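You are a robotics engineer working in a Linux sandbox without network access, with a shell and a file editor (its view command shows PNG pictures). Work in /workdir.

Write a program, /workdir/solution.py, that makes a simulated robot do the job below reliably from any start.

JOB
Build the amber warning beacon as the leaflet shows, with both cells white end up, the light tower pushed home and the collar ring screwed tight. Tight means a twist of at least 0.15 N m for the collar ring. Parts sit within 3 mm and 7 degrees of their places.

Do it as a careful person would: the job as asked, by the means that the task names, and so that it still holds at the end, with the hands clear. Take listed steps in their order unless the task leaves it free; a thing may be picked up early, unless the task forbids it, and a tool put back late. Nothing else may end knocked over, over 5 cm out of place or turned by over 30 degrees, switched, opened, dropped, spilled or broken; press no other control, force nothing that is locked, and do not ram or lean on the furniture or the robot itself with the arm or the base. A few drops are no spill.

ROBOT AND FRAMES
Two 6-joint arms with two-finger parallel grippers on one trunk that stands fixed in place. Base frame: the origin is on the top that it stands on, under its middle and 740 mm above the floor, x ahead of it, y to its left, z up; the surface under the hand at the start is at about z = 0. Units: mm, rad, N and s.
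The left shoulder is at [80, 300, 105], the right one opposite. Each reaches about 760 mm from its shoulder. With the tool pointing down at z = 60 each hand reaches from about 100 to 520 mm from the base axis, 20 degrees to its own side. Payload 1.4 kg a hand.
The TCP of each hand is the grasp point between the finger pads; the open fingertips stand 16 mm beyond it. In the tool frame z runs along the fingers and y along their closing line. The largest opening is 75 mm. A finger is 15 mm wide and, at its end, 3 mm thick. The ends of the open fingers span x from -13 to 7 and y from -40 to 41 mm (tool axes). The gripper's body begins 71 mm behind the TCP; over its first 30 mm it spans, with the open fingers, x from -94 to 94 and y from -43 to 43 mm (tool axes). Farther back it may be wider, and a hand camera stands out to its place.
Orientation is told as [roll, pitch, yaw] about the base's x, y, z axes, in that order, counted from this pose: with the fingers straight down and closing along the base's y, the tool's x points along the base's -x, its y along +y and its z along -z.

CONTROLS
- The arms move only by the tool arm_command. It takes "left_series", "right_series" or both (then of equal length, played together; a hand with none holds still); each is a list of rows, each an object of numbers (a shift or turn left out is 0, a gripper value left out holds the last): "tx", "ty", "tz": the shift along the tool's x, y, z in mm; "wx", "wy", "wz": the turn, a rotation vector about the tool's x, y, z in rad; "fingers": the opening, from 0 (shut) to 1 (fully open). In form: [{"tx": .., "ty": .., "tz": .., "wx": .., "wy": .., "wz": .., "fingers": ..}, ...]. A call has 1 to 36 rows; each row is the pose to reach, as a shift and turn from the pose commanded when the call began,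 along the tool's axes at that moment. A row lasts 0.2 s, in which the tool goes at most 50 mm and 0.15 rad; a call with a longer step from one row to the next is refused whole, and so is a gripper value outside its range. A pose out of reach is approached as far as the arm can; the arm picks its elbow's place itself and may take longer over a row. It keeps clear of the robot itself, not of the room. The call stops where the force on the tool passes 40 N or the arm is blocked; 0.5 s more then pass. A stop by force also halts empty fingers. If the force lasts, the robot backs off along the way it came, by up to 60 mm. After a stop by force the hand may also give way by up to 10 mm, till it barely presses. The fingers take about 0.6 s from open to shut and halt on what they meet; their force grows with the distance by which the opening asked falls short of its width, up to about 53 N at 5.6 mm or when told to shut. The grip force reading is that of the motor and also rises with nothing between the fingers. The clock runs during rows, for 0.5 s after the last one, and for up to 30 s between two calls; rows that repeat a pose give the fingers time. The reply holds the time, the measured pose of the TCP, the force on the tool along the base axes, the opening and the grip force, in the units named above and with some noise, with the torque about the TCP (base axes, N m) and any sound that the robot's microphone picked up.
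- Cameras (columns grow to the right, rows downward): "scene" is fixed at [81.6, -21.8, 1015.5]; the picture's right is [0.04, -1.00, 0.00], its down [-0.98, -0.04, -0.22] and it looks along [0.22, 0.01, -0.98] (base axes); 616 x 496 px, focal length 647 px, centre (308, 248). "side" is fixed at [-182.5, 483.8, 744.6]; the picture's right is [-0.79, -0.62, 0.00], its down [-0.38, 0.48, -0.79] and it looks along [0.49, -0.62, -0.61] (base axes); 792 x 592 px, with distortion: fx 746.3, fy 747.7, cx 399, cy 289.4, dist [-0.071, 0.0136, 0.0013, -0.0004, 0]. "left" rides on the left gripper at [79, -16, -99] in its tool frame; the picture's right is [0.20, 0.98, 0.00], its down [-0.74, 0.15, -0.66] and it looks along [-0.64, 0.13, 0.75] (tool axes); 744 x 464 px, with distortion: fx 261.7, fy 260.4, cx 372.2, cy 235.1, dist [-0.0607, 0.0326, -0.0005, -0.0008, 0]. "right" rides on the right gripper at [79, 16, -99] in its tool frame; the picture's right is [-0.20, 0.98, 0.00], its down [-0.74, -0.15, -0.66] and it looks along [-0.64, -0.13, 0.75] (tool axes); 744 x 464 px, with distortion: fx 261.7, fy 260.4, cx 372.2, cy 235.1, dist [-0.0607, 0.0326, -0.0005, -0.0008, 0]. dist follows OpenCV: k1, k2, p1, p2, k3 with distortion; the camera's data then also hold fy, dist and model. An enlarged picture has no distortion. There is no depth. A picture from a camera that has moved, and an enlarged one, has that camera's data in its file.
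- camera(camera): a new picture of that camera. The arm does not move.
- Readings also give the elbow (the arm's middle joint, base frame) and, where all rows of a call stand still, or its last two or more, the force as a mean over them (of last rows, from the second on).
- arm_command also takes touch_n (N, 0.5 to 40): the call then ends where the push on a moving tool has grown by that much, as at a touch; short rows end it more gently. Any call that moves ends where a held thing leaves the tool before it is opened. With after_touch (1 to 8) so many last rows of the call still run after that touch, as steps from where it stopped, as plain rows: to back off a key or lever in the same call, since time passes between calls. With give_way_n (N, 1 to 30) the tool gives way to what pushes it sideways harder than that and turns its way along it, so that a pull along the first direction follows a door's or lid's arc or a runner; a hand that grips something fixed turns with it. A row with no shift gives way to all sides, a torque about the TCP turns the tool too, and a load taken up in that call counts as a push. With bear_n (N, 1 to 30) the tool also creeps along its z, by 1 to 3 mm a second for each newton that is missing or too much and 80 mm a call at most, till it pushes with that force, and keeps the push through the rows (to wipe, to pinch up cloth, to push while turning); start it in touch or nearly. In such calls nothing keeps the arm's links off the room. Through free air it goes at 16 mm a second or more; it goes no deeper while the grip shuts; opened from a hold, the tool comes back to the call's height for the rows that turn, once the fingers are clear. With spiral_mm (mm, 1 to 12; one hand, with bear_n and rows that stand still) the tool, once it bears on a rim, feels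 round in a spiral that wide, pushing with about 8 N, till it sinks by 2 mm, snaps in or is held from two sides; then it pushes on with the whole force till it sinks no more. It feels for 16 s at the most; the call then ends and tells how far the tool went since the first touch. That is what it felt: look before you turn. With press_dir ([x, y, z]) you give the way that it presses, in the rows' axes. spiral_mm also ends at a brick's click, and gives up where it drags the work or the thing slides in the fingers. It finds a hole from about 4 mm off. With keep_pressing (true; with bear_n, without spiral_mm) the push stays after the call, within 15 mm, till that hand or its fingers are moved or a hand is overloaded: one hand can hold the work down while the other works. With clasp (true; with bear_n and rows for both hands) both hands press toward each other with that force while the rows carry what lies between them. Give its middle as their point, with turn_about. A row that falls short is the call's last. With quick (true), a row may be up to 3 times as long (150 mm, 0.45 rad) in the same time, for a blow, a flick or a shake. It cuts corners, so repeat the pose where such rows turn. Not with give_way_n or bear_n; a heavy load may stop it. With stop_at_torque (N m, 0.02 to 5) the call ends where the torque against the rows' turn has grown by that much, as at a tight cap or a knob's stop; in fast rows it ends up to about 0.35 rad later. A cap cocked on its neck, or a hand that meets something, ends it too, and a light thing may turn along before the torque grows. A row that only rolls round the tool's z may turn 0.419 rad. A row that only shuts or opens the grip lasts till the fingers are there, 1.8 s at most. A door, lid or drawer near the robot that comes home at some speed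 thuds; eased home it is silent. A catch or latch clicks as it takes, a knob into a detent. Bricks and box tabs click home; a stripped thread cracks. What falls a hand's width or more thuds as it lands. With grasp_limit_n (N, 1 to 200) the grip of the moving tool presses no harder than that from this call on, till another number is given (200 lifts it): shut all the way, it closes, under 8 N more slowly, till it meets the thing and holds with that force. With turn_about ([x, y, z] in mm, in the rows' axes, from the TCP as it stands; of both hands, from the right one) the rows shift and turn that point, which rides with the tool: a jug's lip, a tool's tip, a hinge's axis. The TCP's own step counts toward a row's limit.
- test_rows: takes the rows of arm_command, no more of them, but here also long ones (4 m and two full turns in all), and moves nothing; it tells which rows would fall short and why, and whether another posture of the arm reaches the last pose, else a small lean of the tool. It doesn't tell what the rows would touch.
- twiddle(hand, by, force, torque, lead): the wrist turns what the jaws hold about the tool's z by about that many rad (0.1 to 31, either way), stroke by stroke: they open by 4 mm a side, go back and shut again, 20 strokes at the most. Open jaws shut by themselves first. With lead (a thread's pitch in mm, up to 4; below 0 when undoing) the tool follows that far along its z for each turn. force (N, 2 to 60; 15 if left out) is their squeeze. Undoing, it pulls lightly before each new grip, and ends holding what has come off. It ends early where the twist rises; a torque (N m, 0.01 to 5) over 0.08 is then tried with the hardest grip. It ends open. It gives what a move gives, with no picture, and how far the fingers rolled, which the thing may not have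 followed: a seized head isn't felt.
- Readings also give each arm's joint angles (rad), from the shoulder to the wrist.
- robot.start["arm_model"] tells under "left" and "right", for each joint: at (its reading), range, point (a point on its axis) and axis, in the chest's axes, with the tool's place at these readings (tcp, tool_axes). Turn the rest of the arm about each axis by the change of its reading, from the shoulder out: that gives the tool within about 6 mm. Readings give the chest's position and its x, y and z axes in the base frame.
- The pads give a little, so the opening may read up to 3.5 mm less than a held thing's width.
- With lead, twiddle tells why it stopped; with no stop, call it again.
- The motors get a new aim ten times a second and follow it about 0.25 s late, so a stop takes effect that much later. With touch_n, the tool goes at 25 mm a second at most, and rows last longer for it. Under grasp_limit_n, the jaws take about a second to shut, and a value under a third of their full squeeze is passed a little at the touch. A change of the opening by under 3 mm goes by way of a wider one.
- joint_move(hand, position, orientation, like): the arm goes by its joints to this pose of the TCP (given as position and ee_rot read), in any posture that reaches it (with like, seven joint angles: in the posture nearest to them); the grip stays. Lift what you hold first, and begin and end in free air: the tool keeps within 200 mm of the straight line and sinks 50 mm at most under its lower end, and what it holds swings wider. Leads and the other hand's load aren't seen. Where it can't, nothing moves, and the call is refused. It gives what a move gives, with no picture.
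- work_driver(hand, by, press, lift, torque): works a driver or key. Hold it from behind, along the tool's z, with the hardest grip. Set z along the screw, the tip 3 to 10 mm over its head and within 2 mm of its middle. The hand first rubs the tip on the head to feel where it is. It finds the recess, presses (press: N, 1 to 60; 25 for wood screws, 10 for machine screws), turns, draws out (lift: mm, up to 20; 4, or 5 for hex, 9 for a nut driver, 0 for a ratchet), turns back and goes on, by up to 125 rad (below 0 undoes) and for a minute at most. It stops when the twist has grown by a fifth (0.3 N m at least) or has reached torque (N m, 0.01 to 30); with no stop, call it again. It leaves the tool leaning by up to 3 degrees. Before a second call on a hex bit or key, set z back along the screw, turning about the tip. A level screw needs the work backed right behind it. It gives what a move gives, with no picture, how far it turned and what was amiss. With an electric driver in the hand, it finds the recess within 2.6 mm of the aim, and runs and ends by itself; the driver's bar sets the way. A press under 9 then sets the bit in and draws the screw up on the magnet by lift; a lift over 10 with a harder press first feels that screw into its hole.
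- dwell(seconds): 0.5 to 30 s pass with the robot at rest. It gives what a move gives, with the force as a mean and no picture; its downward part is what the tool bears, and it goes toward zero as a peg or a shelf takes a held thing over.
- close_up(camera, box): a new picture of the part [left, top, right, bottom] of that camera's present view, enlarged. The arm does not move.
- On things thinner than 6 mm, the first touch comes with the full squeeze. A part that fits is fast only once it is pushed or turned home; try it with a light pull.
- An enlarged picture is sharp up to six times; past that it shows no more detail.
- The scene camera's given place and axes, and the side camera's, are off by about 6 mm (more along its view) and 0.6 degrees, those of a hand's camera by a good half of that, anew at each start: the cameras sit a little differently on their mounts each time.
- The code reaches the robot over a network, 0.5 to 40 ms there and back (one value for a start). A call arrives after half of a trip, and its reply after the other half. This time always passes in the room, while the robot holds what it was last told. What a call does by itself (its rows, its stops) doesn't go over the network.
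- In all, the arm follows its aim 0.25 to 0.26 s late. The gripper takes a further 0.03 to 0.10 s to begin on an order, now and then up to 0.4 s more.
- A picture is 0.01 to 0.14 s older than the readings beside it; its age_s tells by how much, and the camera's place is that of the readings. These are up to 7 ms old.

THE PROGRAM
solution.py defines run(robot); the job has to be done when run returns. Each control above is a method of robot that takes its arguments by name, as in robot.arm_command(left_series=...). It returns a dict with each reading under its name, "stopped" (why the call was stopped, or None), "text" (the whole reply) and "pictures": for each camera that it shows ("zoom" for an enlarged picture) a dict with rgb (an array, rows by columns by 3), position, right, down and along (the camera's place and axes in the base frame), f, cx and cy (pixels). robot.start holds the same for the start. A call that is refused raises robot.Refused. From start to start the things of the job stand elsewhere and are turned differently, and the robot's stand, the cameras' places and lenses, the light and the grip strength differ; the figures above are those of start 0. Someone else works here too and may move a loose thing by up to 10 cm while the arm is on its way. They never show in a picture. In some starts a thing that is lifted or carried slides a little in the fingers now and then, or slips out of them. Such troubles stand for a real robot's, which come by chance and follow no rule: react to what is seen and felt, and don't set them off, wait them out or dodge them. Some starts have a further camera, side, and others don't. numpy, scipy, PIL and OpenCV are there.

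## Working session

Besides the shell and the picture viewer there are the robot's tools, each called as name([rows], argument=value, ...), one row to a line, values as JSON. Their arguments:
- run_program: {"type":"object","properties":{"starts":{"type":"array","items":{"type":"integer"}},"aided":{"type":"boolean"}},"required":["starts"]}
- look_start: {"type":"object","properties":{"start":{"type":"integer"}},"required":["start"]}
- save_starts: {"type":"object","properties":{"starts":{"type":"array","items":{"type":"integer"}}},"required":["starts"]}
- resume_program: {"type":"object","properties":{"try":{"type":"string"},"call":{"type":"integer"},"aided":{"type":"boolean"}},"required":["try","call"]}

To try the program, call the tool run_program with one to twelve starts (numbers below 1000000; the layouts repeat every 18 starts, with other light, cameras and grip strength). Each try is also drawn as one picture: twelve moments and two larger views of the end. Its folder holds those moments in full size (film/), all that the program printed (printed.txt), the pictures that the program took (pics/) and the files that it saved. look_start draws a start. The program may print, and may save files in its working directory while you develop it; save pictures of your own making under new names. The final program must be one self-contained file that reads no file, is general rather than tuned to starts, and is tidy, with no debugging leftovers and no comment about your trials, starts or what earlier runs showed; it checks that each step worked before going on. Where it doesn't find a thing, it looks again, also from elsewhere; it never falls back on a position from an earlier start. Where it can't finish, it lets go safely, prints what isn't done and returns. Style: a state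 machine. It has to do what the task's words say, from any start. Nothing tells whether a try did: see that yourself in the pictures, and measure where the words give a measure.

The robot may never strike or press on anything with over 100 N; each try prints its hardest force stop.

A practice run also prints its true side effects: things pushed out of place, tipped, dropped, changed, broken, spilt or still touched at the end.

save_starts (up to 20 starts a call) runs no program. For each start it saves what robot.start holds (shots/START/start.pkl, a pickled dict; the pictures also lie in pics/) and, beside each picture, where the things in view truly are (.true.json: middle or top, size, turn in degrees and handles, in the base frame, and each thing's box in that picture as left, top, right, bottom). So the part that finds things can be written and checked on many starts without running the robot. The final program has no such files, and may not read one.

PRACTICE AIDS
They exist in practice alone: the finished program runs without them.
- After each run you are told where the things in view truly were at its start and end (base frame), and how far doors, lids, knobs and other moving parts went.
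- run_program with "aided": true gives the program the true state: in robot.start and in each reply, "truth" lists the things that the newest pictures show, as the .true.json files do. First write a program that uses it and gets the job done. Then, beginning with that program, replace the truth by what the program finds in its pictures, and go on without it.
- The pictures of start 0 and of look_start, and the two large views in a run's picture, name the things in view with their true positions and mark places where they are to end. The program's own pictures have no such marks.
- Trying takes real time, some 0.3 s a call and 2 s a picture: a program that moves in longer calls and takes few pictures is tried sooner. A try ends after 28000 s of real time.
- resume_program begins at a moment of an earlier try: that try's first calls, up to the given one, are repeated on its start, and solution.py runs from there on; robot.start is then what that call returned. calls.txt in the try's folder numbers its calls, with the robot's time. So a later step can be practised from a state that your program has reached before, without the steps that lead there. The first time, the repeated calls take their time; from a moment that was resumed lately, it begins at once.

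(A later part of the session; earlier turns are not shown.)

```bash
cd /workdir && cat src/60_skills.py
```

```text
# ---------------------------------------------------------------- looking, taking and putting

MIN_QUALITY, RECOGNISED, GOOD = 0.45, 0.55, 0.66
PINCH = 2.35
GIVE = 0.23
GRIP_DOUBT = np.array([0.5, 0.3, 0.5, 0.015, 0.03, 0.015])
SLIP_DOUBT = np.array([2.5, 0.6, 2.5, 0.03, 0.12, 0.03])
SEAT_DOUBT = np.array([1.0, 1.0, 2.0, 0.04, 0.04, 0.04])
ASKEW = np.array([4.0, 4.0, 4.0, 0.14, 0.14, 0.14])


def turned_doubt(spread, pose):
    """The covariance, in base axes, of deviations that are given along the axes of a pose."""
    axes = np.kron(np.eye(2), pose[:3, :3])
    return (axes * spread ** 2) @ axes.T


def find_askew(view, shape, result):
    """Tries whether a thing that fits poorly has tilted; gives the better fit."""
    if result.quality >= GOOD:
        return result
    tilted = find(view, shape, result.pose, np.diag(ASKEW ** 2))
    return tilted if tilted.quality > max(result.quality + 0.15, RECOGNISED) else result


def over(pose, height, part):
    """The pose of the tool at which the part that it holds is so high over a pose."""
    return shifted(pose, UP * height) @ inverse(bearing(part))


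class Hands:
    """The skills that the job is made of."""

    def __init__(self, link):
        self.link = link
        self.arms = [Arm(link, "right"), Arm(link, "left")]
        self.world, self.calibration = World(self.arms), Calibration(self.arms)
        self.planner, self.base = Planner(self.world), self.world.base
        self.grip, self.width = None, None

    def look(self, arm, *parts, astray=0.0):
        """Measures parts in one enlarged picture; `astray` allows for their having moved by so many mm.
        Gives their poses as they are seen from the hand, and None for a part that is not seen."""
        extra = np.diag((astray * np.array([1, 1, 0.2, 0.002, 0.002, 0.03]) / 3) ** 2)
        doubts = {part: self.doubt(arm, part) + extra for part in parts}
        pad = 2 + 3 * np.sqrt(max(max(doubt[0, 0], doubt[1, 1]) for doubt in doubts.values()))
        view, tool = arm.snap(np.vstack([part.points for part in parts]), pad), arm.pose
        fingers, results = (Shape([], [Fingers(arm.opening, 1.2)]), tool), {}
        for part, doubt in doubts.items():
            view.screens = [fingers] + [(other.shape, other.pose) for other in self.world.parts if other is not part
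                                        and other.margin < 5 and norm(other.middle - part.middle) < 100
                                        and not (part.rough and other.parent is part)]
            expected = results[part.parent].pose @ part.local if part.parent in results else part.pose
            result = self.recognise(view, part, doubt) if part.rough else find(view, part.shape, expected, doubt)
            if part.parent or part.soft:
                level, result = result, find_askew(view, part.shape, result)
                if result is not level and not part.parent:
                    part.rest(result.pose, ASKEW)
            if result.quality >= (RECOGNISED if part.rough else MIN_QUALITY):
                results[part] = result
        seen = {part: inverse(tool) @ result.pose for part, result in results.items()}
        for part, result in results.items():
            result.pose = arm.pose @ seen[part]
            if part is arm.held:
                seen[part] = self.update_grip(arm, result)
            elif part.mark is not None:
                shift = (result.pose - part.pose)[:2, 3]
                if shift @ np.linalg.solve((doubts[part] - extra)[:2, :2], shift) > 9:
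                    part.rest(levelled(part.mark.guess, result.pose), NUDGED)
                self.calibration.add(arm, part.mark, result)
                part.margin = 0.0
        return [arm.pose @ seen[part] if part in seen else None for part in parts]

    def recognise(self, view, part, doubt):
        """Finds out how a part rests that only the fixed cameras have seen."""
        place = part.middle
        poses = [posed(part.shape, posture, place, yaw_of(part.pose @ inverse(posture))) for posture in POSTURES[part.kind]]
        results = [find(view, self.world.figure(part), pose, doubt) for pose in poses]
        best = np.argmax([result.quality - 0.03 * rank for rank, result in enumerate(results)])
        result, pose = results[best], poses[best]
        pose = levelled(pose, result.pose)
        part.rest(shifted(pose, place - middle_of(part.shape, pose)), part.mark.spread)
        return result

    def doubt(self, arm, part):
        if part.mark is not None:
            return self.calibration.doubt(arm, part.mark)
        return turned_doubt(SLIP_DOUBT, arm.pose) if part is arm.held else np.diag(SEAT_DOUBT ** 2)

    def update_grip(self, arm, result):
        """Weighs a sighting of the held part against how it was taken. A part that has slid is taken as seen, and
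        so is one that is held too lightly to stay put."""
        tool = arm.pose
        prior, noise = turned_doubt(GRIP_DOUBT, tool), fit_noise(result, arm.camera[:3, 3])
        change = twist_to(tool @ self.grip, result.pose)
        weighed = np.linalg.solve(prior + noise, change)
        if change @ weighed > 20 or arm.held.soft:
            self.grip = arm.held.local = inverse(tool) @ result.pose
        else:
            arm.held.local = inverse(tool) @ nudged(tool @ self.grip, prior @ weighed)
        return arm.held.local

    def must_see(self, arm, *parts):
        poses = self.look(arm, *parts)
        if any(pose is None for pose in poses):
            poses = self.look(arm, *parts, astray=15)
        for part, pose in zip(parts, poses):
            if pose is None:
                raise Missing(part)
        return poses

    def visit(self, arm, viewpoint):
        self.world.travel(arm, viewpoint, FULL_OPENING)
        if len(arm.mount_fixes) < 4:
            arm.find_fingers()

    def inspect(self, *parts):
        """Looks at parts from close by, from one side after another; gives their poses as they are seen."""
        missing = parts[0]
        for arm in sorted(self.arms, key=lambda arm: not arm.calibrated):
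            viewpoints = list(itertools.islice(self.planner.viewpoints(arm, parts[0]), 0, 9, 4))
            for number, viewpoint in enumerate(viewpoints):
                self.visit(arm, viewpoint)
                poses = self.look(arm, *parts, astray=8 * number)
                missing = next((part for part, pose in zip(parts, poses) if pose is None), None)
                if missing is None:
                    if not arm.calibrated:
                        self.calibrate(arm, parts[0])
                    return poses
            if viewpoints:
                break
        raise Missing(missing)

    def calibrate(self, arm, part):
        """Looks at a part from several sides."""
        for yaw in (-0.9, 0.9, 0.0):
            viewpoint = next(self.planner.viewpoints(arm, part, [yaw]), None)
            if viewpoint is not None:
                self.visit(arm, viewpoint)
                self.must_see(arm, part)
        if not arm.mount_fixes:
            raise Setback(f"the {arm.side} hand's camera does not make out the fingers")
        arm.calibrated = True

    def pick(self, arm, part, grasp):
        self.world.travel(arm, shifted(part.pose @ grasp.approach, UP * grasp.rise), grasp.opening)
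        arm.open_to(grasp.opening)
        pose, = self.must_see(arm, part)
        if norm(twist_to(arm.pose, shifted(pose @ grasp.approach, UP * grasp.rise))[:3]) > 1.5:
            arm.glide(shifted(pose @ grasp.approach, UP * grasp.rise), tolerance=2.0)
        arm.glide(shifted(pose @ grasp.approach, UP * 4))
        pose, = self.must_see(arm, part)
        arm.glide(pose @ grasp.approach, step=3, tolerance=0.8)
        pose, = self.must_see(arm, part)
        if norm(twist_to(arm.pose, pose @ grasp.approach)[:3]) > 3:
            raise Setback(f"the fingers are not round the {part.kind}")
        if part.mark is not None:
            pose = nudged(pose, 0.5 * twist_to(pose, part.pose))
        if part.soft:
            self.pinch(arm, grasp.width)
        else:
            self.close(arm, grasp.width, HANDLING[part.kind].force)
        if not -5 < arm.opening - grasp.width < 2.5:
            arm.open_to(grasp.opening)
            raise Missing(part)
        part.ride(arm, pose @ grasp.approach @ inverse(grasp.local))
        part.local[:3, 3] -= [0, apply(part.local, grasp.local[:3, 3])[1], 0]
        arm.held, self.grip, self.width = part, part.local, arm.opening
        if part.soft:
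            arm.rise(40, step=45)
        else:
            arm.rise(grasp.rise, step=8)
        self.must_see(arm, part)

    def close(self, arm, width, force):
        """Closes the fingers on something this wide."""
        arm.stay(2, width + 4.5)
        arm.stay(1, 0, grasp_limit_n=force)

    def pinch(self, arm, width):
        """Closes the fingers anew until they barely press. The seal ring springs out of a firmer grip as it leaves
        its boss."""
        opening = width - 0.7
        for attempt in range(24):
            arm.stay(2, width + 4.5)
            arm.stay(1, opening)
            arm.stay(2)
            if abs(arm.grip_force - PINCH) < 0.7 + 0.03 * attempt:
                return
            opening += np.clip((arm.grip_force - PINCH) / 14, -0.14, 0.3)

    def holds(self, arm):
        """Whether the part that was taken is still between the fingers."""
        if arm.held.soft:
            return self.look(arm, arm.held, astray=6)[0] is not None
        return arm.opening > self.width - 4

    def release(self, arm, spare):
        """Opens the fingers by so much; the grip is let off before its limit is lifted."""
        opening, arm.held = min(arm.opening + spare, FULL_OPENING), None
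        arm.stay(2, opening)
        arm.stay(1, opening, grasp_limit_n=NO_LIMIT)
        arm.open_to(opening)

    def withdraw(self, arm):
        """Draws the hand, with what it holds, straight up until it is above everything that is close to it."""
        load = arm.held and (arm.held.shape, arm.held.local)
        hand = self.world.hand(arm, arm.joints, arm.opening, load)
        near = [part for part in self.world.parts if not carried_by(part, [arm]) and not part.lost
                and norm(part.middle[:2] - arm.pose[:2, 3]) < 50]
        height = max([part.points[:, 2].max() for part in near], default=20) + 12 - lowest(hand)
        if height > 0:
            arm.rise(height)

    def put_down(self, arm, spot):
        part = arm.held
        self.world.travel(arm, over(spot, HOVER, part))
        self.look(arm, part)
        arm.glide(over(spot, 4, part))
        arm.glide(over(spot, -0.5, part), step=2, adapt=False)
        self.release(arm, min(HANDLING[part.kind].spare, 12))
        part.rest(spot, NUDGED * [2, 2, 1, 1, 1, 2])
        self.withdraw(arm)
        self.must_see(arm, part)

    def target(self, arm, part):
        """Looks at the held part and at what it goes on, and gives its seat as seen from the hand. The board is of
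        no help when it is seen edge on."""
        if part.kind == "tower" and unit(arm.camera[:3, 3] - part.pose[:3, 3])[2] > 0.4:
            board = self.world.part("board")
            _, pose, _ = self.must_see(arm, self.base, board, part)
            turn = np.pi * round((yaw_of(part.seat) - yaw_of(board.local)) / np.pi)
            return upright(apply(pose, UP * SOCKET_TOP), yaw_of(pose) + turn)
        return self.must_see(arm, self.base, part)[0] @ part.seat

    def align(self, arm, part, height, tolerance, bias=0.0):
        """Corrects, look by look, until the held part is right over its seat, shifted by `bias`; gives that place."""
        lever = {"board": 14, "tower": 4}.get(part.kind, 0)
        for _ in range(10):
            target = shifted(self.target(arm, part), bias)
            twist = twist_to(arm.pose @ bearing(part), shifted(target, UP * height))
            if norm(twist[:2]) + lever * abs(twist[5]) < tolerance and abs(twist[2]) < 1.8 and norm(twist[3:5]) < 0.035:
                return target
            if self.planner.strain(arm, over(target, height, part), arm.opening, 0.2, skip=[part]) == np.inf:
                raise Setback(f"the {part.kind} has slid too far in the fingers")
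            arm.glide(over(target, height, part), step=5)
            tolerance *= 1.12
        raise Setback(f"the {part.kind} cannot be lined up with its seat")

    def insert(self, arm, part, release):
        """Lowers the held part, step by step and under the eye of the hand's camera, to `release` mm over its seat."""
        *stops, last = HANDLING[part.kind].stops
        self.world.travel(arm, over(self.base.pose @ part.seat, stops[0], part))
        for height, below in zip(stops, stops[1:] + [last]):
            arm.glide(over(self.align(arm, part, height, 1.5 if height == stops[0] else 0.9), below, part), step=5)
        target = self.enter(arm, part) if HANDLING[part.kind].entry else self.align(arm, part, last, 0.45)
        if part.soft:
            release = max(FINGERTIP - part.local[2, 3], 0) + 0.7
        if (part.pose - target)[2, 3] > release + 0.5:
            arm.glide(over(target, release, part), step=2, adapt=False)
        self.unsettle()

    def enter(self, arm, part):
        """Lowers the held part past the rim on which it could catch, and gives its seat. If it does catch, its
        height is known, which tells how far the camera has misjudged it along the line of sight."""
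        handling, misjudged, sight = HANDLING[part.kind], 0.0, 0 * UP
        for feel in (0, 0, 1.2, -1.2, 2.4, -2.4):
            target = self.align(arm, part, handling.stops[-1], 0.45, (misjudged + feel) * sight * [1, 1, 0])
            arm.glide(over(target, handling.entry - 5.3, part), step=1.5, adapt=False)
            seat = self.target(arm, part)
            height, sight = (part.pose - seat)[2, 3], unit(part.pose[:3, 3] - arm.camera[:3, 3])
            if height < handling.entry - 2:
                return target
            misjudged = np.clip((height - handling.entry) / sight[2], -1.5, 1.5)
            arm.rise(handling.stops[-1] + 1 - height, step=3)
        raise Setback(f"the {part.kind} does not go in")

    def unsettle(self):
        """The base has been touched, and may stand a little differently now."""
        self.base.rest(levelled(self.base.mark.guess, self.base.pose), NUDGED)
        self.base.margin = 0.0

    def press_home(self, arm, pose):
        """Pushes straight down on the thing at this pose, harder and harder; tells whether it was heard to snap in."""
        start, point, self.link.sounds = arm.pose, pose[:3, 3], []

        def level():
            return frame([*start[:2, 3], arm.pose[2, 3] - 0.5], start[:3, :3])

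        for force in (3, 6, 8, 10, 12, 14, 17, 20):
            arm.push(level(), force, point)
            if self.link.sounds:
                arm.push(level(), force + 4, point)
                break
        arm.push(shifted(level(), UP * (0.5 + GIVE * force)), 0, point)
        return any("snap" in sound or "click" in sound for sound in self.link.sounds)

    def plug(self, arm, part):
        """Pushes the held tower home; tells whether it snapped in. Blades that stand beside their slots are slid
        about. They are not lifted, because they take the board along as soon as they are in."""
        start, axes = arm.pose, (self.base.pose @ part.seat)[:3, :2]
        for shift in ((0, 0), (0, 2.2), (0, -2.2), (3, 0), (-3, 0)):
            if any(shift):
                arm.push(frame([*(start[:3, 3] + axes @ shift)[:2], arm.pose[2, 3]], start[:3, :3]), 1.5, part.pose[:3, 3])
            if self.press_home(arm, part.pose):
                return True
        return False

    def press_on(self, arm, part):
        """Pushes a part home with the fingertips on its top."""
        yaws, top = self.planner.stroke(arm), self.world.top(part)
        self.world.travel(arm, self.planner.astride(yaws[len(yaws) // 2], top + 14), 3)
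        for height in (6, 0.5):
            axis = upright(self.must_see(arm, self.base, part)[1][:3, 3] * [1, 1, 0])
            arm.glide(self.planner.astride(yaws[len(yaws) // 2], top + height, axis), step=3)
        self.press_home(arm, shifted(axis, UP * top))
        self.unsettle()
        self.withdraw(arm)

    def set_on_thread(self, arm, part):
        """Lets the held collar sink until it rests on the thread."""
        start = arm.pose
        for _ in range(3):
            arm.push(frame([*start[:2, 3], arm.pose[2, 3] - 1.5], start[:3, :3]), 2, part.pose[:3, 3], rows=2)
        arm.push(frame([*start[:2, 3], arm.pose[2, 3] + 0.5], start[:3, :3]), 0, part.pose[:3, 3], rows=1)

    def straddle(self, arm, yaw, tips, opening):
        """Brings the open fingers down on both sides of the beacon; gives the base's pose as seen from there."""
        outward, tool = self.planner.outward(arm), arm.pose
        height, now = tool[2, 3] - FINGERTIP, outward + wrapped(yaw_of(tool @ frame(rotation=TOOL_DOWN)) - outward)
        if norm(twist_to(tool, self.planner.astride(now, height))[[0, 1, 3, 4]] * [1, 1, 50, 50]) < 6:
            arm.open_to(opening)
            yaws = np.linspace(now, yaw, int(abs(yaw - now) / (7.5 * DEG)) + 2)[1:]
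            path = [arm.joints_for(self.planner.astride(between, height)) for between in yaws]
            if any(q is None for q in path) or arm.play(path):
                raise Setback(f"the {arm.side} hand could not turn about the beacon")
        else:
            self.withdraw(arm)
            self.world.travel(arm, self.planner.astride(yaw, self.world.top(self.base) + 8), opening)
            arm.open_to(opening)
        for tolerance in (None, 0.8) if arm.pose[2, 3] - FINGERTIP > tips + 10 else (0.8,):
            pose = upright(self.must_see(arm, self.base)[0][:3, 3])
            arm.glide(self.planner.astride(yaw, tips + (0 if tolerance else 8), pose), step=8, tolerance=tolerance)
        return pose

    def centre_seal(self, arm):
        """Closes the fingers lightly on the thread below the seal ring, which pushes it to the middle; twice, crosswise."""
        yaws = self.planner.stroke(arm)
        for index in (max(len(yaws) // 2 - 7, 0), min(len(yaws) // 2 + 8, len(yaws) - 1)):
            self.straddle(arm, yaws[index], 41, 62)
            arm.stay(1, 0, grasp_limit_n=8)
            self.release(arm, 13)
            self.unsettle()
        arm.rise(34)


# ---------------------------------------------------------------- screwing the collar

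FREE_PRESS, HARD_PRESS = 8.0, 21.0
SNUG, JAMMED, TIGHT, AMPLE = 0.09, 0.2, 0.24, 0.34
COLLAR_HOME = 35.0


class Screwing:
    """Turns the collar stroke by stroke. The hand presses down so that the mat holds the base, and the twist is
    told by how far the soft wrist trails its aim, less what it trails while the collar runs free."""

    def __init__(self, hands, arm):
        self.hands, self.arm, self.planner = hands, arm, hands.planner
        self.collar, self.base = hands.world.part("collar"), hands.base
        self.free_lags, self.turned, self.axis = [], 0.0, None

    def height(self):
        """Measures the collar; gives the height of its foot on the base."""
        base, collar = self.hands.must_see(self.arm, self.base, self.collar)
        self.collar.local = self.collar.seat = frame(UP * (inverse(base) @ collar)[2, 3])
        return self.collar.local[2, 3]

    def take(self, yaw):
        self.axis = self.hands.straddle(self.arm, yaw, self.collar.local[2, 3] + HANDLING["collar"].tips, 71)
        self.hands.close(self.arm, HANDLING["collar"].width, NO_LIMIT)
        if abs(self.arm.opening - HANDLING["collar"].width) > 4:
            self.leave()
            raise Setback("the fingers did not close on the collar")

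    def leave(self):
        """Takes the press and the twist off, and lets go."""
        arm = self.arm
        yaw, tips = yaw_of(arm.pose @ frame(rotation=TOOL_DOWN)), arm.pose[2, 3] - FINGERTIP - self.axis[2, 3]
        q = arm.joints_for(self.planner.astride(yaw, tips + 1, self.axis))
        arm.play([arm.joints if q is None else q] * 2, adapt=False)
        self.hands.release(arm, 13.5)
        self.hands.unsettle()

    def turn(self, yaws, press):
        """Turns through these yaws; gives the twist in N m by which the wrist then trails, clockwise."""
        arm, tips = self.arm, self.arm.pose[2, 3] - FINGERTIP - self.axis[2, 3] - 0.3
        path = [arm.joints_for(self.planner.astride(yaw, tips, self.axis)) for yaw in yaws]
        if any(q is None for q in path) or arm.play([arm.straining(q, press, self.axis[:3, 3]) for q in path], adapt=False):
            self.leave()
            raise Setback("the hand was stopped while it turned the collar")
        return STIFFNESS[5] * (arm.solve(arm.command, strict=False)[5] - arm.joints[5])

    def twist(self, lag):
        return lag - (np.median(self.free_lags) if len(self.free_lags) > 3 else 0.15)

    def run_down(self):
        """One stroke; tells whether the collar has begun to bind."""
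        yaws, binds = self.planner.stroke(self.arm), False
        self.take(yaws[0])
        for piece in np.array_split(yaws[1:], round(len(yaws) / 6)):
            lag = self.turn(piece, FREE_PRESS if self.turned > np.pi else FREE_PRESS / 2)
            self.turned += len(piece) * 6 * DEG
            binds = self.twist(lag) > (SNUG if self.collar.local[2, 3] < COLLAR_HOME + 1.8 else JAMMED)
            if binds:
                break
            self.free_lags.append(lag)
        self.leave()
        return binds

    def back_off(self):
        """Undoes the collar until it has dropped back to the start of the thread."""
        while self.turned > -np.pi / 2:
            yaws = self.planner.stroke(self.arm)[::-1]
            self.take(yaws[0])
            for piece in np.array_split(yaws[1:], 3):
                self.turn(piece, FREE_PRESS)
            self.leave()
            self.turned -= abs(yaws[-1] - yaws[0])
        self.turned = 0.0

    def tighten(self):
        """Turns on in small steps under a hard press; gives the twist that the collar has taken."""
        yaws, twists = self.planner.stroke(self.arm), [0.0]
        start = yaws[max(len(yaws) // 2 - 5, 0)]
        self.take(start)
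        for press in np.linspace(0, HARD_PRESS, 4)[1:]:
            self.turn([start] * 2, press)
        for yaw in np.arange(start, max(start - 64 * DEG, yaws[-1]), -4 * DEG)[1:]:
            twists.append(self.twist(self.turn([yaw] * 2, HARD_PRESS)))
            if min(twists[-2:]) > AMPLE or sum(twist > TIGHT for twist in twists) > 4:
                break
        self.turn([yaw_of(self.arm.pose @ frame(rotation=TOOL_DOWN))] * 2, HARD_PRESS / 2)
        self.leave()
        return float(np.mean(twists[-2:]))
```

```bash
cd /workdir && cat src/50_plan.py src/40_world.py
```

```text
# ---------------------------------------------------------------- choosing grasps and places

class Handling:
    """How a kind of part is taken and put in: its width, the height of the fingertips above its foot (`lying`: along
    it), how much wider the fingers open to take it and to leave it, and their force. On the way down it is lined up
    at the heights `stops` above its seat, it could catch on a rim at `entry`, and it is let go at one of `releases`."""

    def __init__(self, width, tips, spare, clear, force, stops=(), entry=None, releases=(0,), lying=None):
        self.width, self.tips, self.spare, self.clear, self.force = width, tips, spare, clear, force
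        self.stops, self.entry, self.releases, self.lying = stops, entry, releases, lying


HANDLING = {
    "base": Handling(54.6, 22.0, 20, 20, 25),
    "cell": Handling(15.0, 18.0, 16, 4.5, 20, (26, 18), NECK_TOP - WELL_FLOOR, (3, 7, 10), lying=19.5),
    "board": Handling(12.0, 4.6, 16, 5, 20, (20, 11), POST_TIP - POST_SHOULDER),
    "tower": Handling(13.0, 14.0, 16, 5, 30, (22, 12.5), None, (3,), lying=10.5),
    "seal": Handling(49.7, -8.0, 14, 11, 0, (68, 26, 11), None, (8.2,)),
    "lens": Handling(44.0, 22.0, 20, 12, 15, (62, 24, 7), 3.3, lying=42.0),
    "collar": Handling(58.5, 8.0, 16, 13, 20, (72, 44, 14), 10, (1,)),
}
TIP_EDGE, TIP_HALF = np.array([1.15, 0, FINGERTIP]), 5.85
YAWS, SKEWS, HOVER = np.arange(24) * 15 * DEG, np.array([0, -13, 13, -26, 26]) * DEG, 25.0


class Grasp:
    """The pose of the tool in a part's frame, at the `approach` and (`local`) once the closing fingers have turned
    the part by `skew`. Grasps of one `family` lead to the same choice of poses at the seat."""

    def __init__(self, part, tip, yaw, pitch, width, cost, family, skew=0.0):
        turn = rot(UP * yaw) @ rot([0, pitch, 0]) @ TOOL_DOWN
        tool = frame(tip + UP * TIP_HALF * abs(np.sin(pitch)) - turn @ TIP_EDGE, turn)
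        self.local, self.width, self.family = inverse(part.pose) @ tool, width, family
        self.approach = inverse(part.pose) @ upright(tip, skew) @ frame(-tip) @ tool
        self.cost = cost + 12 * max(abs(self.local[2, 1]) - 0.05, 0) + 5 * abs(skew)
        handling = HANDLING[part.kind]
        self.opening = min(width + (handling.clear if part.parent else handling.spare) + 26 * abs(skew), FULL_OPENING)
        self.rise = max(part.points[:, 2].max() - tip[2], 0) + 14


def grasps(part):
    handling, pose, skews = HANDLING[part.kind], part.pose, [0.0] if part.parent else SKEWS
    if part.lying:
        footward = np.arctan2(-pose[1, 2], -pose[0, 2])
        tip = apply(pose, UP * handling.lying) * [1, 1, 0] + UP * max(pose[2, 3] - 5.0, 1.8)
        return [Grasp(part, tip, footward + back * np.pi, pitch * DEG, handling.width,
                      abs(pitch - (35 if back else -35)) / 30 + 3 * back, (back, pitch), skew)
                for skew in skews for back in (0, 1) for pitch in (-35, -30, -24, -18, -12, -6, 0, 12, 24, 30, 35)]
    tip, pitches = pose[:3, 3] + UP * handling.tips, (0, -12, -24, -35, 15)
    if part.soft:
        tip[2] = max(tip[2], 1.3 + max(floor for floor in (-9, 0, HOLDER_TOP, 44.5) if floor < max(pose[2, 3], 0) + 3))
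    if part.kind in ("board", "tower"):
        widths = (12.0, 17.0) if part.kind == "board" else (13.0, 13.0)
        return [Grasp(part, tip, yaw_of(pose) + k * np.pi / 2, pitch * DEG, widths[k % 2], abs(pitch) / 25, (k, pitch), skew)
                for skew in skews for k in range(4) for pitch in pitches]
    return [Grasp(part, tip, yaw_of(pose) + yaw, pitch * DEG, handling.width, abs(pitch) / 25,
                  (yaw, pitch) if part.shape.period else pitch) for yaw in YAWS for pitch in pitches]


def bearing(part):
    """How a held part sits in the tool frame. A soft one that has slid along one finger will right itself."""
    if not part.soft:
        return part.local
    return frame(part.local[:3, 3], rot(np.cross(part.local[:3, 2], unit(part.local[:3, 2] * [1, 0, 1]))) @ part.local[:3, :3])


class Plan:
    """An arm takes a part by `grasp` and puts it at `seat` on the base, or else down at `spot` on the table."""

    def __init__(self, arm, grasp, seat=None, release=0.0, spot=None):
        self.arm, self.grasp, self.seat, self.release, self.spot = arm, grasp, seat, release, spot


class Planner:
    def __init__(self, world):
        self.world, self.arms, self.base = world, world.arms, world.base
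        self.shunned = []

    def strain(self, arm, tool, opening, gap, load=None, skip=()):
        """How awkward a pose of the tool is; infinite where it is out of reach or nearer than `gap` to anything.
        Postures near those in which something went wrong count as more awkward."""
        q = arm.joints_for(tool, 3 * DEG)
        if q is None or lowest(self.world.hand(arm, q, opening)) < 1.2:
            return np.inf
        room = self.world.room(arm, q, opening, load, skip)
        if room < gap:
            return np.inf
        return (2 * max(0, 1 - arm.slack(q) / (20 * DEG)) ** 2 + 2 * max(0, 1 - room / (4 * gap)) ** 2
                + 0.15 * abs(q[5]) + 0.15 * abs(q[4])
                + sum(np.exp(-norm(q - failed) ** 2 / 0.1) for other, failed in self.shunned if other is arm))

    def pick_cost(self, arm, part, tool, grasp):
        gap = 0.5 if part.parent else 3.0
        skip = [part, self.world.holder] if part.soft and tool[2, 3] > FINGERTIP + 10 else [part]
        cost = grasp.cost + self.strain(arm, tool, grasp.opening, gap, skip=skip)
        if cost < np.inf:
            cost += 0.3 * self.strain(arm, shifted(tool, UP * grasp.rise), grasp.opening, 1.5 * gap, skip=skip)
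        return cost

    def seats(self, part):
        """Where a part may go, in the base's frame."""
        fitted = [other for other in self.world.parts if other.fitted]
        if part.kind == "cell":
            taken = [other.local[0, 3] for other in fitted if other.kind == "cell"]
            places = [(x, 0, WELL_FLOOR) for x in (-WELL_X, WELL_X) if all(abs(x - other) > 5 for other in taken)]
        else:
            places = [(0, 0, SEAT_HEIGHTS[part.kind])]
        return [upright(place, yaw) for place in places for yaw in ((0, np.pi) if part.shape.period else YAWS)]

    def best_seat(self, arm, part, local, width, enough=0.0, gap=1.0):
        """The cost, seat and height of release that suit a part held with the tool at `local`."""
        handling, best = HANDLING[part.kind], (np.inf, None, None)
        opening = min(width + handling.clear, FULL_OPENING)
        for seat, (rank, release) in itertools.product(self.seats(part), enumerate(handling.releases)):
            tool = self.base.pose @ seat @ local
            cost = 0.5 * rank
            if cost < best[0]:
                cost += self.strain(arm, shifted(tool, UP * release), opening, gap, skip=[part])
            if cost < best[0]:
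                cost += 0.3 * self.strain(arm, shifted(tool, UP * handling.stops[0]), opening, 2 * gap, skip=[part])
            if cost < best[0]:
                best = cost, seat, release
            if best[0] < enough:
                break
        return best

    def picks(self, part, arms):
        """The best way of taking a part for each arm and family of grasps, as (cost, arm, grasp), best first."""
        best = {}
        for arm, grasp in itertools.product(arms, grasps(part)):
            cost = self.pick_cost(arm, part, part.pose @ grasp.approach, grasp) + arm.handicap
            if cost < best.get((arm, grasp.family), [np.inf])[0]:
                best[arm, grasp.family] = cost, arm, grasp
        return sorted(best.values(), key=first)

    def direct(self, part):
        """The best plan that takes a part from where it is to its seat, if there is one."""
        best = np.inf, None
        for cost, arm, grasp in self.picks(part, self.arms):
            if cost < best[0]:
                more, seat, release = self.best_seat(arm, part, grasp.local, grasp.width)
                if cost + more < best[0]:
                    best = cost + more, Plan(arm, grasp, seat, release)
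        return best

    def spots(self, part, ideal):
        """Free places on the table, those nearest to `ideal` first."""
        reach = np.linalg.norm(part.points[:, :2] - part.pose[:2, 3], axis=1).max()
        places = np.array([(x, y, 2.0) for x in range(130, 421, 15) for y in range(-480, 121, 15)], float)
        for thing in self.world.fixtures + self.world.obstacles + self.world.parts:
            if not carried_by(thing, [part]):
                places = places[thing.shape.distance(apply(inverse(thing.pose), places)) > reach + thing.margin + 20]
        return places[np.argsort(np.linalg.norm(places[:, :2] - ideal[:2], axis=1))] * [1, 1, 0]

    def moved(self, part, place, turn):
        """The pose of a part when it is turned and set down at another place on the table."""
        height = part.pose[2, 3] if part.lying else 0.0
        return frame(place + UP * height, rot(UP * turn) @ part.pose[:3, :3])

    def finals(self, part, within=0.0):
        """The grasps by which a part can be put on its seat, as (cost, arm, grasp): the best, and all within so much."""
        options = [(grasp.cost + arm.handicap, arm, grasp) for arm, grasp in itertools.product(self.arms, grasps(part))]
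        seat_costs, found, best = {}, [], np.inf
        for cost, arm, grasp in sorted(options, key=first):
            if cost > best + within:
                break
            if (arm, grasp.family) not in seat_costs:
                seat_costs[arm, grasp.family] = self.best_seat(arm, part, grasp.local, grasp.width, enough=0.5)[0]
            found.append((cost + seat_costs[arm, grasp.family], arm, grasp))
            best = min(best, found[-1][0])
        return sorted((item for item in found if item[0] < min(best + within + 1e-6, np.inf)), key=first)

    def carry(self, part, picks, pose, limit):
        """The best of these picks by which a part can also be set down at `pose`, as a plan."""
        costs = [(cost + self.pick_cost(arm, part, pose @ grasp.local, grasp) - grasp.cost, arm, grasp)
                 for cost, arm, grasp in picks]
        cost, arm, grasp = min(costs, key=first, default=(np.inf, None, None))
        return Plan(arm, grasp, spot=pose) if cost < np.inf and cost < picks[0][0] + limit else None

    def staged(self, part):
        """A plan that sets a part down where and how it can be taken straight to its seat, if there is one."""
        finals, picks = self.finals(part, 0.3), self.picks(part, self.arms)[:4]
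        finals = finals[::max(1, len(finals) // 6)]
        for limit in (0.8, 2.0, 6.0) if finals and picks else ():
            foot = finals[0][1].foot
            ideal = foot + unit((part.pose[:3, 3] - foot) * [1, 1, 0]) * 310
            for place, turn in itertools.product(self.spots(part, ideal)[:120:4], sorted(wrapped(YAWS), key=abs)):
                pose = self.moved(part, place, turn)
                if any(self.pick_cost(arm, part, pose @ grasp.local, grasp) < grasp.cost + limit for _, arm, grasp in finals):
                    plan = self.carry(part, picks, pose, limit)
                    if plan:
                        return plan
        return None

    def aside(self, arm, part):
        """A free place at which the held part can be laid down, or else be let go as it is, close to the table."""
        spots = self.spots(part, arm.foot + unit((part.middle - arm.foot) * [1, 1, 0]) * 300)[:160:8]
        as_held, opening = shifted(part.pose, -UP * part.points[:, 2].min()), min(arm.opening + 12, FULL_OPENING)
        postures = [posture for posture in POSTURES[part.kind] if posture[2, 3] < 10] + [as_held]
        for posture, drop, place, yaw in itertools.product(postures, (0, 4, 10), spots, YAWS):
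            spot = shifted(posed(part.shape, posture, place, yaw), UP * drop)
            if all(self.strain(arm, shifted(spot, UP * height) @ inverse(part.local), opening, 3, skip=[part]) < 2
                   for height in (0, HOVER)):
                return spot
        raise Setback(f"no place to lay the {part.kind} down")

    def astride(self, yaw, tips, base=None):
        """The tool pointing down along the beacon's axis, with the fingertips at this height."""
        turn, base = rot(UP * yaw) @ TOOL_DOWN, self.base.pose if base is None else base
        return frame(apply(base, UP * tips) - turn @ TIP_EDGE, turn)

    def outward(self, arm):
        return float(np.arctan2(*(self.base.pose[:3, 3] - arm.foot)[1::-1]))

    def free_yaws(self, arm):
        """The longest run of yaws, in clockwise order, through which the hand can turn astride the beacon."""
        yaws = self.outward(arm) + np.arange(120, -121, -6) * DEG
        runs = itertools.groupby(yaws, lambda yaw: self.strain(arm, self.astride(yaw, 45), 72, 8, skip=[self.base]) < np.inf)
        return max((list(run) for free, run in runs if free), key=len, default=[])

    def stroke(self, arm):
        yaws = self.free_yaws(arm)
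        if len(yaws) < 12:
            raise Setback("no room to turn the hand about the beacon")
        return yaws

    def hemmed_in(self, part):
        """Whether there is no easy way to take a part."""
        return all(self.pick_cost(arm, part, part.pose @ grasp.approach, grasp) > grasp.cost + 2.5
                   for arm, grasp in itertools.product(self.arms, grasps(part)))

    def site_cost(self, pose, parts, limit=np.inf):
        """How awkward it is to fit these parts with the base at this pose."""
        base, mark = self.base, self.base.mark
        base.mark = Landmark(pose, NUDGED)
        strokes = len(self.free_yaws(self.arms[0]))
        total = 4 * max(0, 1 - strokes / 34) if strokes > 15 else np.inf
        for part in sorted(parts, key=lambda part: not part.lying):
            if total < limit:
                total += min(map(first, self.finals(part)), default=np.inf) + 8 * self.hemmed_in(part)
        base.mark = mark
        return total

    def site(self, parts):
        """A plan that sets the base where these parts are easier to fit; None if it stands well enough."""
        base, picks = self.base, self.picks(self.base, self.arms)
        best = self.site_cost(base.pose, parts) - 1.2, None
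        if not picks or best[0] < 0.4 * len(parts) - 1.2:
            return None
        foot, here = self.arms[0].foot, base.pose[:3, 3] * [1, 1, 0]
        ideal = foot + unit((here - foot) * [1, 1, 0]) * 285
        for place, side in itertools.product([here, *self.spots(base, ideal)[:240:6]], (-30 * DEG, 30 * DEG)):
            turn = wrapped(np.arctan2(*(place - foot)[1::-1]) + side - yaw_of(base.pose), np.pi)
            pose, effort = self.moved(base, place, turn), norm(place - here) / 300
            cost = effort + self.site_cost(pose, parts, best[0] - effort)
            plan = self.carry(base, picks[:12], pose, 2.0) if cost < best[0] else None
            if plan:
                best = cost, plan
        return best[1]

    def viewpoints(self, arm, part, yaws=(0, -0.7, 0.7, -1.4, 1.4)):
        """Poses of the tool from which the hand's camera sees a part well, the best first."""
        target = part.middle + UP * self.world.top(part)
        outward = np.arctan2(*(target - arm.foot)[1::-1])
        for gap, yaw, pitch in itertools.product((40, 60, 85), yaws, (0, -18, -35, -50)):
            turn = rot(UP * (outward + yaw)) @ rot([0, pitch * DEG, 0]) @ TOOL_DOWN
            tool = frame(target - turn @ [12, 0, FINGERTIP + gap], turn)
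            if self.strain(arm, tool, FULL_OPENING, 12) < 3:
                yield tool


# ---------------------------------------------------------------- the table and what stands on it

ROUGH = np.array([12.0, 12.0, 0.3, 0.004, 0.004, 1.5])
NUDGED = np.array([1.5, 1.5, 0.3, 0.004, 0.004, 0.04])
TRAVEL_HEIGHTS, AMPLE_ROOM, SCANT_ROOM = (50, 85, 110, 135, 170), 20.0, 9.0
FOOT_PLATE = Box((-48, -102, 0), (28, 102, 8))


class Obstacle:
    """Something to keep away from; `margin` allows for how roughly its place is known."""

    def __init__(self, solids, pose=np.eye(4), margin=0.0):
        self.shape, self.pose, self.margin, self.parent = Shape([], solids), pose, margin, None


class Part:
    """A thing of the job. It rests somewhere (`mark`), or it rides at `local` on a hand or on the base."""

    def __init__(self, kind):
        self.kind, self.shape, self.soft = kind, SHAPES[kind], kind == "seal"
        self.seat, self.fitted = None, False
        self.rest(frame(-1000 * UP), ROUGH)
        self.lost = True

    def rest(self, pose, spread):
        self.mark, self.parent, self.local, self.margin, self.lost = Landmark(pose, spread), None, None, spread[0], False

    def ride(self, parent, pose):
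        self.mark, self.parent, self.local, self.margin = None, parent, inverse(parent.pose) @ pose, 0.0

    @property
    def rough(self):
        """Whether it has not been seen from close by since it was found."""
        return self.margin >= ROUGH[0]

    @property
    def middle(self):
        return middle_of(self.shape, self.pose)

    @property
    def pose(self):
        return self.mark.pose if self.parent is None else self.parent.pose @ self.local

    @property
    def points(self):
        return apply(self.pose, self.shape.cloud)

    @property
    def lying(self):
        return tilt_of(self.pose) > 1


class World:
    """Knows what is where, and finds clear ways for the arms."""

    def __init__(self, arms):
        self.arms, self.obstacles = arms, []
        self.parts = [Part(kind) for kind in ("base", "cell", "cell", "board", "tower", "seal", "lens", "collar", "holder")]
        self.base, self.holder = self.parts[0], self.parts[-1]
        arms[0].idle = arms[0].lookout(0, 170)
        self.parked = {arm: arm.outline(arm.idle) for arm in arms}
        self.fixtures = [Obstacle([Tube(52, 0, 45), Tube(42, 0, 110), Tube(25, 0, 600)])]
        self.fixtures += [Obstacle([PEDESTAL, FOOT_PLATE], frame(arm.foot * [1, 1, 0])) for arm in arms]

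    def part(self, kind):
        return next(part for part in self.parts if part.kind == kind)

    def figure(self, part):
        """The shape by which a part is recognised, with all that has been fitted to it."""
        riders = [other for other in self.parts if other.parent is part and other.fitted]
        edges = [Moved(edge, rider.local) for rider in riders for edge in rider.shape.edges]
        solids = [Moved(solid, rider.local) for rider in riders for solid in rider.shape.solids]
        return Shape(part.shape.edges + edges, part.shape.solids + solids, part.shape.period * (1 + (len(riders) == 1)))

    def top(self, part):
        """The height of a part with all that rides on it."""
        return max(other.points[:, 2].max() for other in self.parts if carried_by(other, [part]))

    def hand(self, arm, q, opening, load=None):
        """The hand at these joint angles as spheres, with what it carries: a (shape, pose in the tool frame)."""
        rows = hand_spheres(round(opening), arm.side)
        if load:
            cloud = apply(load[1], load[0].cloud)
            rows = np.vstack([rows, np.c_[cloud, np.zeros(len(cloud))]])
        return np.c_[apply(arm.pose_at(q), rows[:, :3]), rows[:, 3]]

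    def room(self, arm, q, opening, load=None, skip=()):
        """The least gap between the arm at these joint angles and anything but the table and the parts in `skip`.
        One arm works at a time; the other waits in its idle posture."""
        hand, links = self.hand(arm, q, opening, load), arm.link_spheres(q)
        body = np.vstack([hand, links])
        gaps = [arm.own_gap(q, opening) - 12, arm.own_gap(q + arm.errors[:6], opening) - 6, lowest(links) - 15]
        skip = [*skip, arm]
        for thing in self.fixtures + self.obstacles + self.parts:
            if not carried_by(thing, skip):
                spheres = hand if thing in self.fixtures[1:] else body
                gaps.append(gap_to(spheres, thing.shape, thing.pose) - thing.margin)
        for other in self.arms:
            if other is not arm:
                gaps.append(sphere_gap(body[body[:, 3] > 0], self.parked[other]) - 25)
        return min(gaps)

    def raised(self, arm, q, opening, load, height):
        """The posture with the hand lifted until all of it is `height` above the table."""
        low, high = np.minimum(arm.limits[:, 0] + 0.06, q), np.maximum(arm.limits[:, 1] - 0.06, q)
        for _ in range(30):
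            if lowest(self.hand(arm, q, opening, load)) >= height:
                break
            higher = arm.solve(shifted(arm.chain(q)[0], 9 * UP))
            q = np.clip(q - [0, 0.025, 0, 0, 0, 0] if higher is None else higher, low, high)
        return q

    def ways(self, arm, goal, opening, load):
        """Lists of postures that lead to `goal`, each with the room that it should leave: over the top of the parts
        at first, then by ever wider detours."""
        start, chance = arm.joints, np.random.default_rng(0)
        if norm(arm.pose_at(goal)[:3, 3] - arm.pose[:3, 3]) < 60:
            yield [goal], AMPLE_ROOM
        heights = TRAVEL_HEIGHTS if load else TRAVEL_HEIGHTS[1:] + TRAVEL_HEIGHTS[:1]
        ends = [[self.raised(arm, q, opening, load, height) for q in (start, goal)] for height in heights]
        for room, (height, (a, b)) in itertools.product((AMPLE_ROOM, SCANT_ROOM), zip(heights, ends)):
            count = int(np.abs(b - a).max() / 0.35) + 2
            yield [self.raised(arm, q, opening, load, height) for q in np.linspace(a, b, count)] + [goal], room
        for spread in np.linspace(0.2, 1.0, 400):
            a, b = ends[chance.integers(len(ends))][0], ends[chance.integers(len(ends))][1]
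            detour = chance.normal(0, spread * np.array([0.3, 0.4, 0.5, 0.6, 0.5, 0.5]))
            vias = [np.clip(a + share * (b - a) + detour, *(arm.limits + [0.1, -0.1]).T)
                    for share in np.sort(chance.random(chance.integers(1, 3)))]
            if all(arm.solve(arm.chain(q)[0]) is not None and abs(q[4]) < 1.2 for q in vias):
                yield [a] + [self.raised(arm, q, opening, load, TRAVEL_HEIGHTS[1]) for q in vias] + [b, goal], SCANT_ROOM

    def route(self, arm, goal, opening):
        """Postures that lead to `goal` with room to spare."""
        start, load = arm.joints, arm.held and (arm.held.shape, arm.held.local)
        opening = max(opening, arm.opening)
        needed = [self.room(arm, q, opening, load) - 2 for q in (start, goal)]
        floor = min(AMPLE_ROOM, *(lowest(self.hand(arm, q, opening, load)) - 2 for q in (start, goal)))

        def clear(q, room):
            gap = min(room, *(least + 2 * room * np.abs(q - end).max() for least, end in zip(needed, (start, goal))))
            return lowest(self.hand(arm, q, opening, load)) > floor and self.room(arm, q, opening, load) > gap

        for waypoints, room in self.ways(arm, goal, opening, load):
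            legs = zip([start] + waypoints, waypoints)
            steps = np.vstack([np.linspace(a, b, int(np.abs(b - a).max() / 0.04) + 2)[1:] for a, b in legs])
            if all(clear(q, room) for offset in (4, 0, 2, 6, 1, 3, 5, 7) for q in steps[offset::8]):
                return waypoints
        raise Setback(f"no clear way for the {arm.side} arm")

    def travel(self, arm, goal, fingers=None):
        """Takes an arm to a pose, or to joint angles."""
        q = goal if goal.ndim == 1 else arm.joints_for(goal)
        if q is None:
            raise Setback(f"a pose is out of the {arm.side} arm's reach")
        for other in self.arms:
            if other is not arm and np.abs(other.joints - other.idle).max() > 0.1:
                self.travel(other, other.idle)
        waypoints = self.route(arm, q, fingers or 0)
        kept = [b for a, b in zip([arm.joints] + waypoints, waypoints) if np.abs(b - a).max() > 1e-6]
        arm.sweep(kept or [q], fingers)


def middle_of(shape, pose):
    """The point on the table under the middle of a thing."""
    return apply(pose, UP * (shape.cloud[:, 2].min() + shape.cloud[:, 2].max()) / 2) * [1, 1, 0]


def carried_by(thing, others):
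    """Whether a thing is one of the others, or rides on one of them."""
    return thing in others or (getattr(thing, "parent", None) is not None and carried_by(thing.parent, others))


def gap_to(spheres, shape, pose):
    return float((shape.distance(apply(inverse(pose), spheres[:, :3])) - spheres[:, 3]).min())


def sphere_gap(some, others):
    return float((np.linalg.norm(some[:, None, :3] - others[:, :3], axis=-1) - some[:, None, 3] - others[:, 3]).min())


def lowest(spheres):
    return float((spheres[:, 2] - spheres[:, 3]).min())
```

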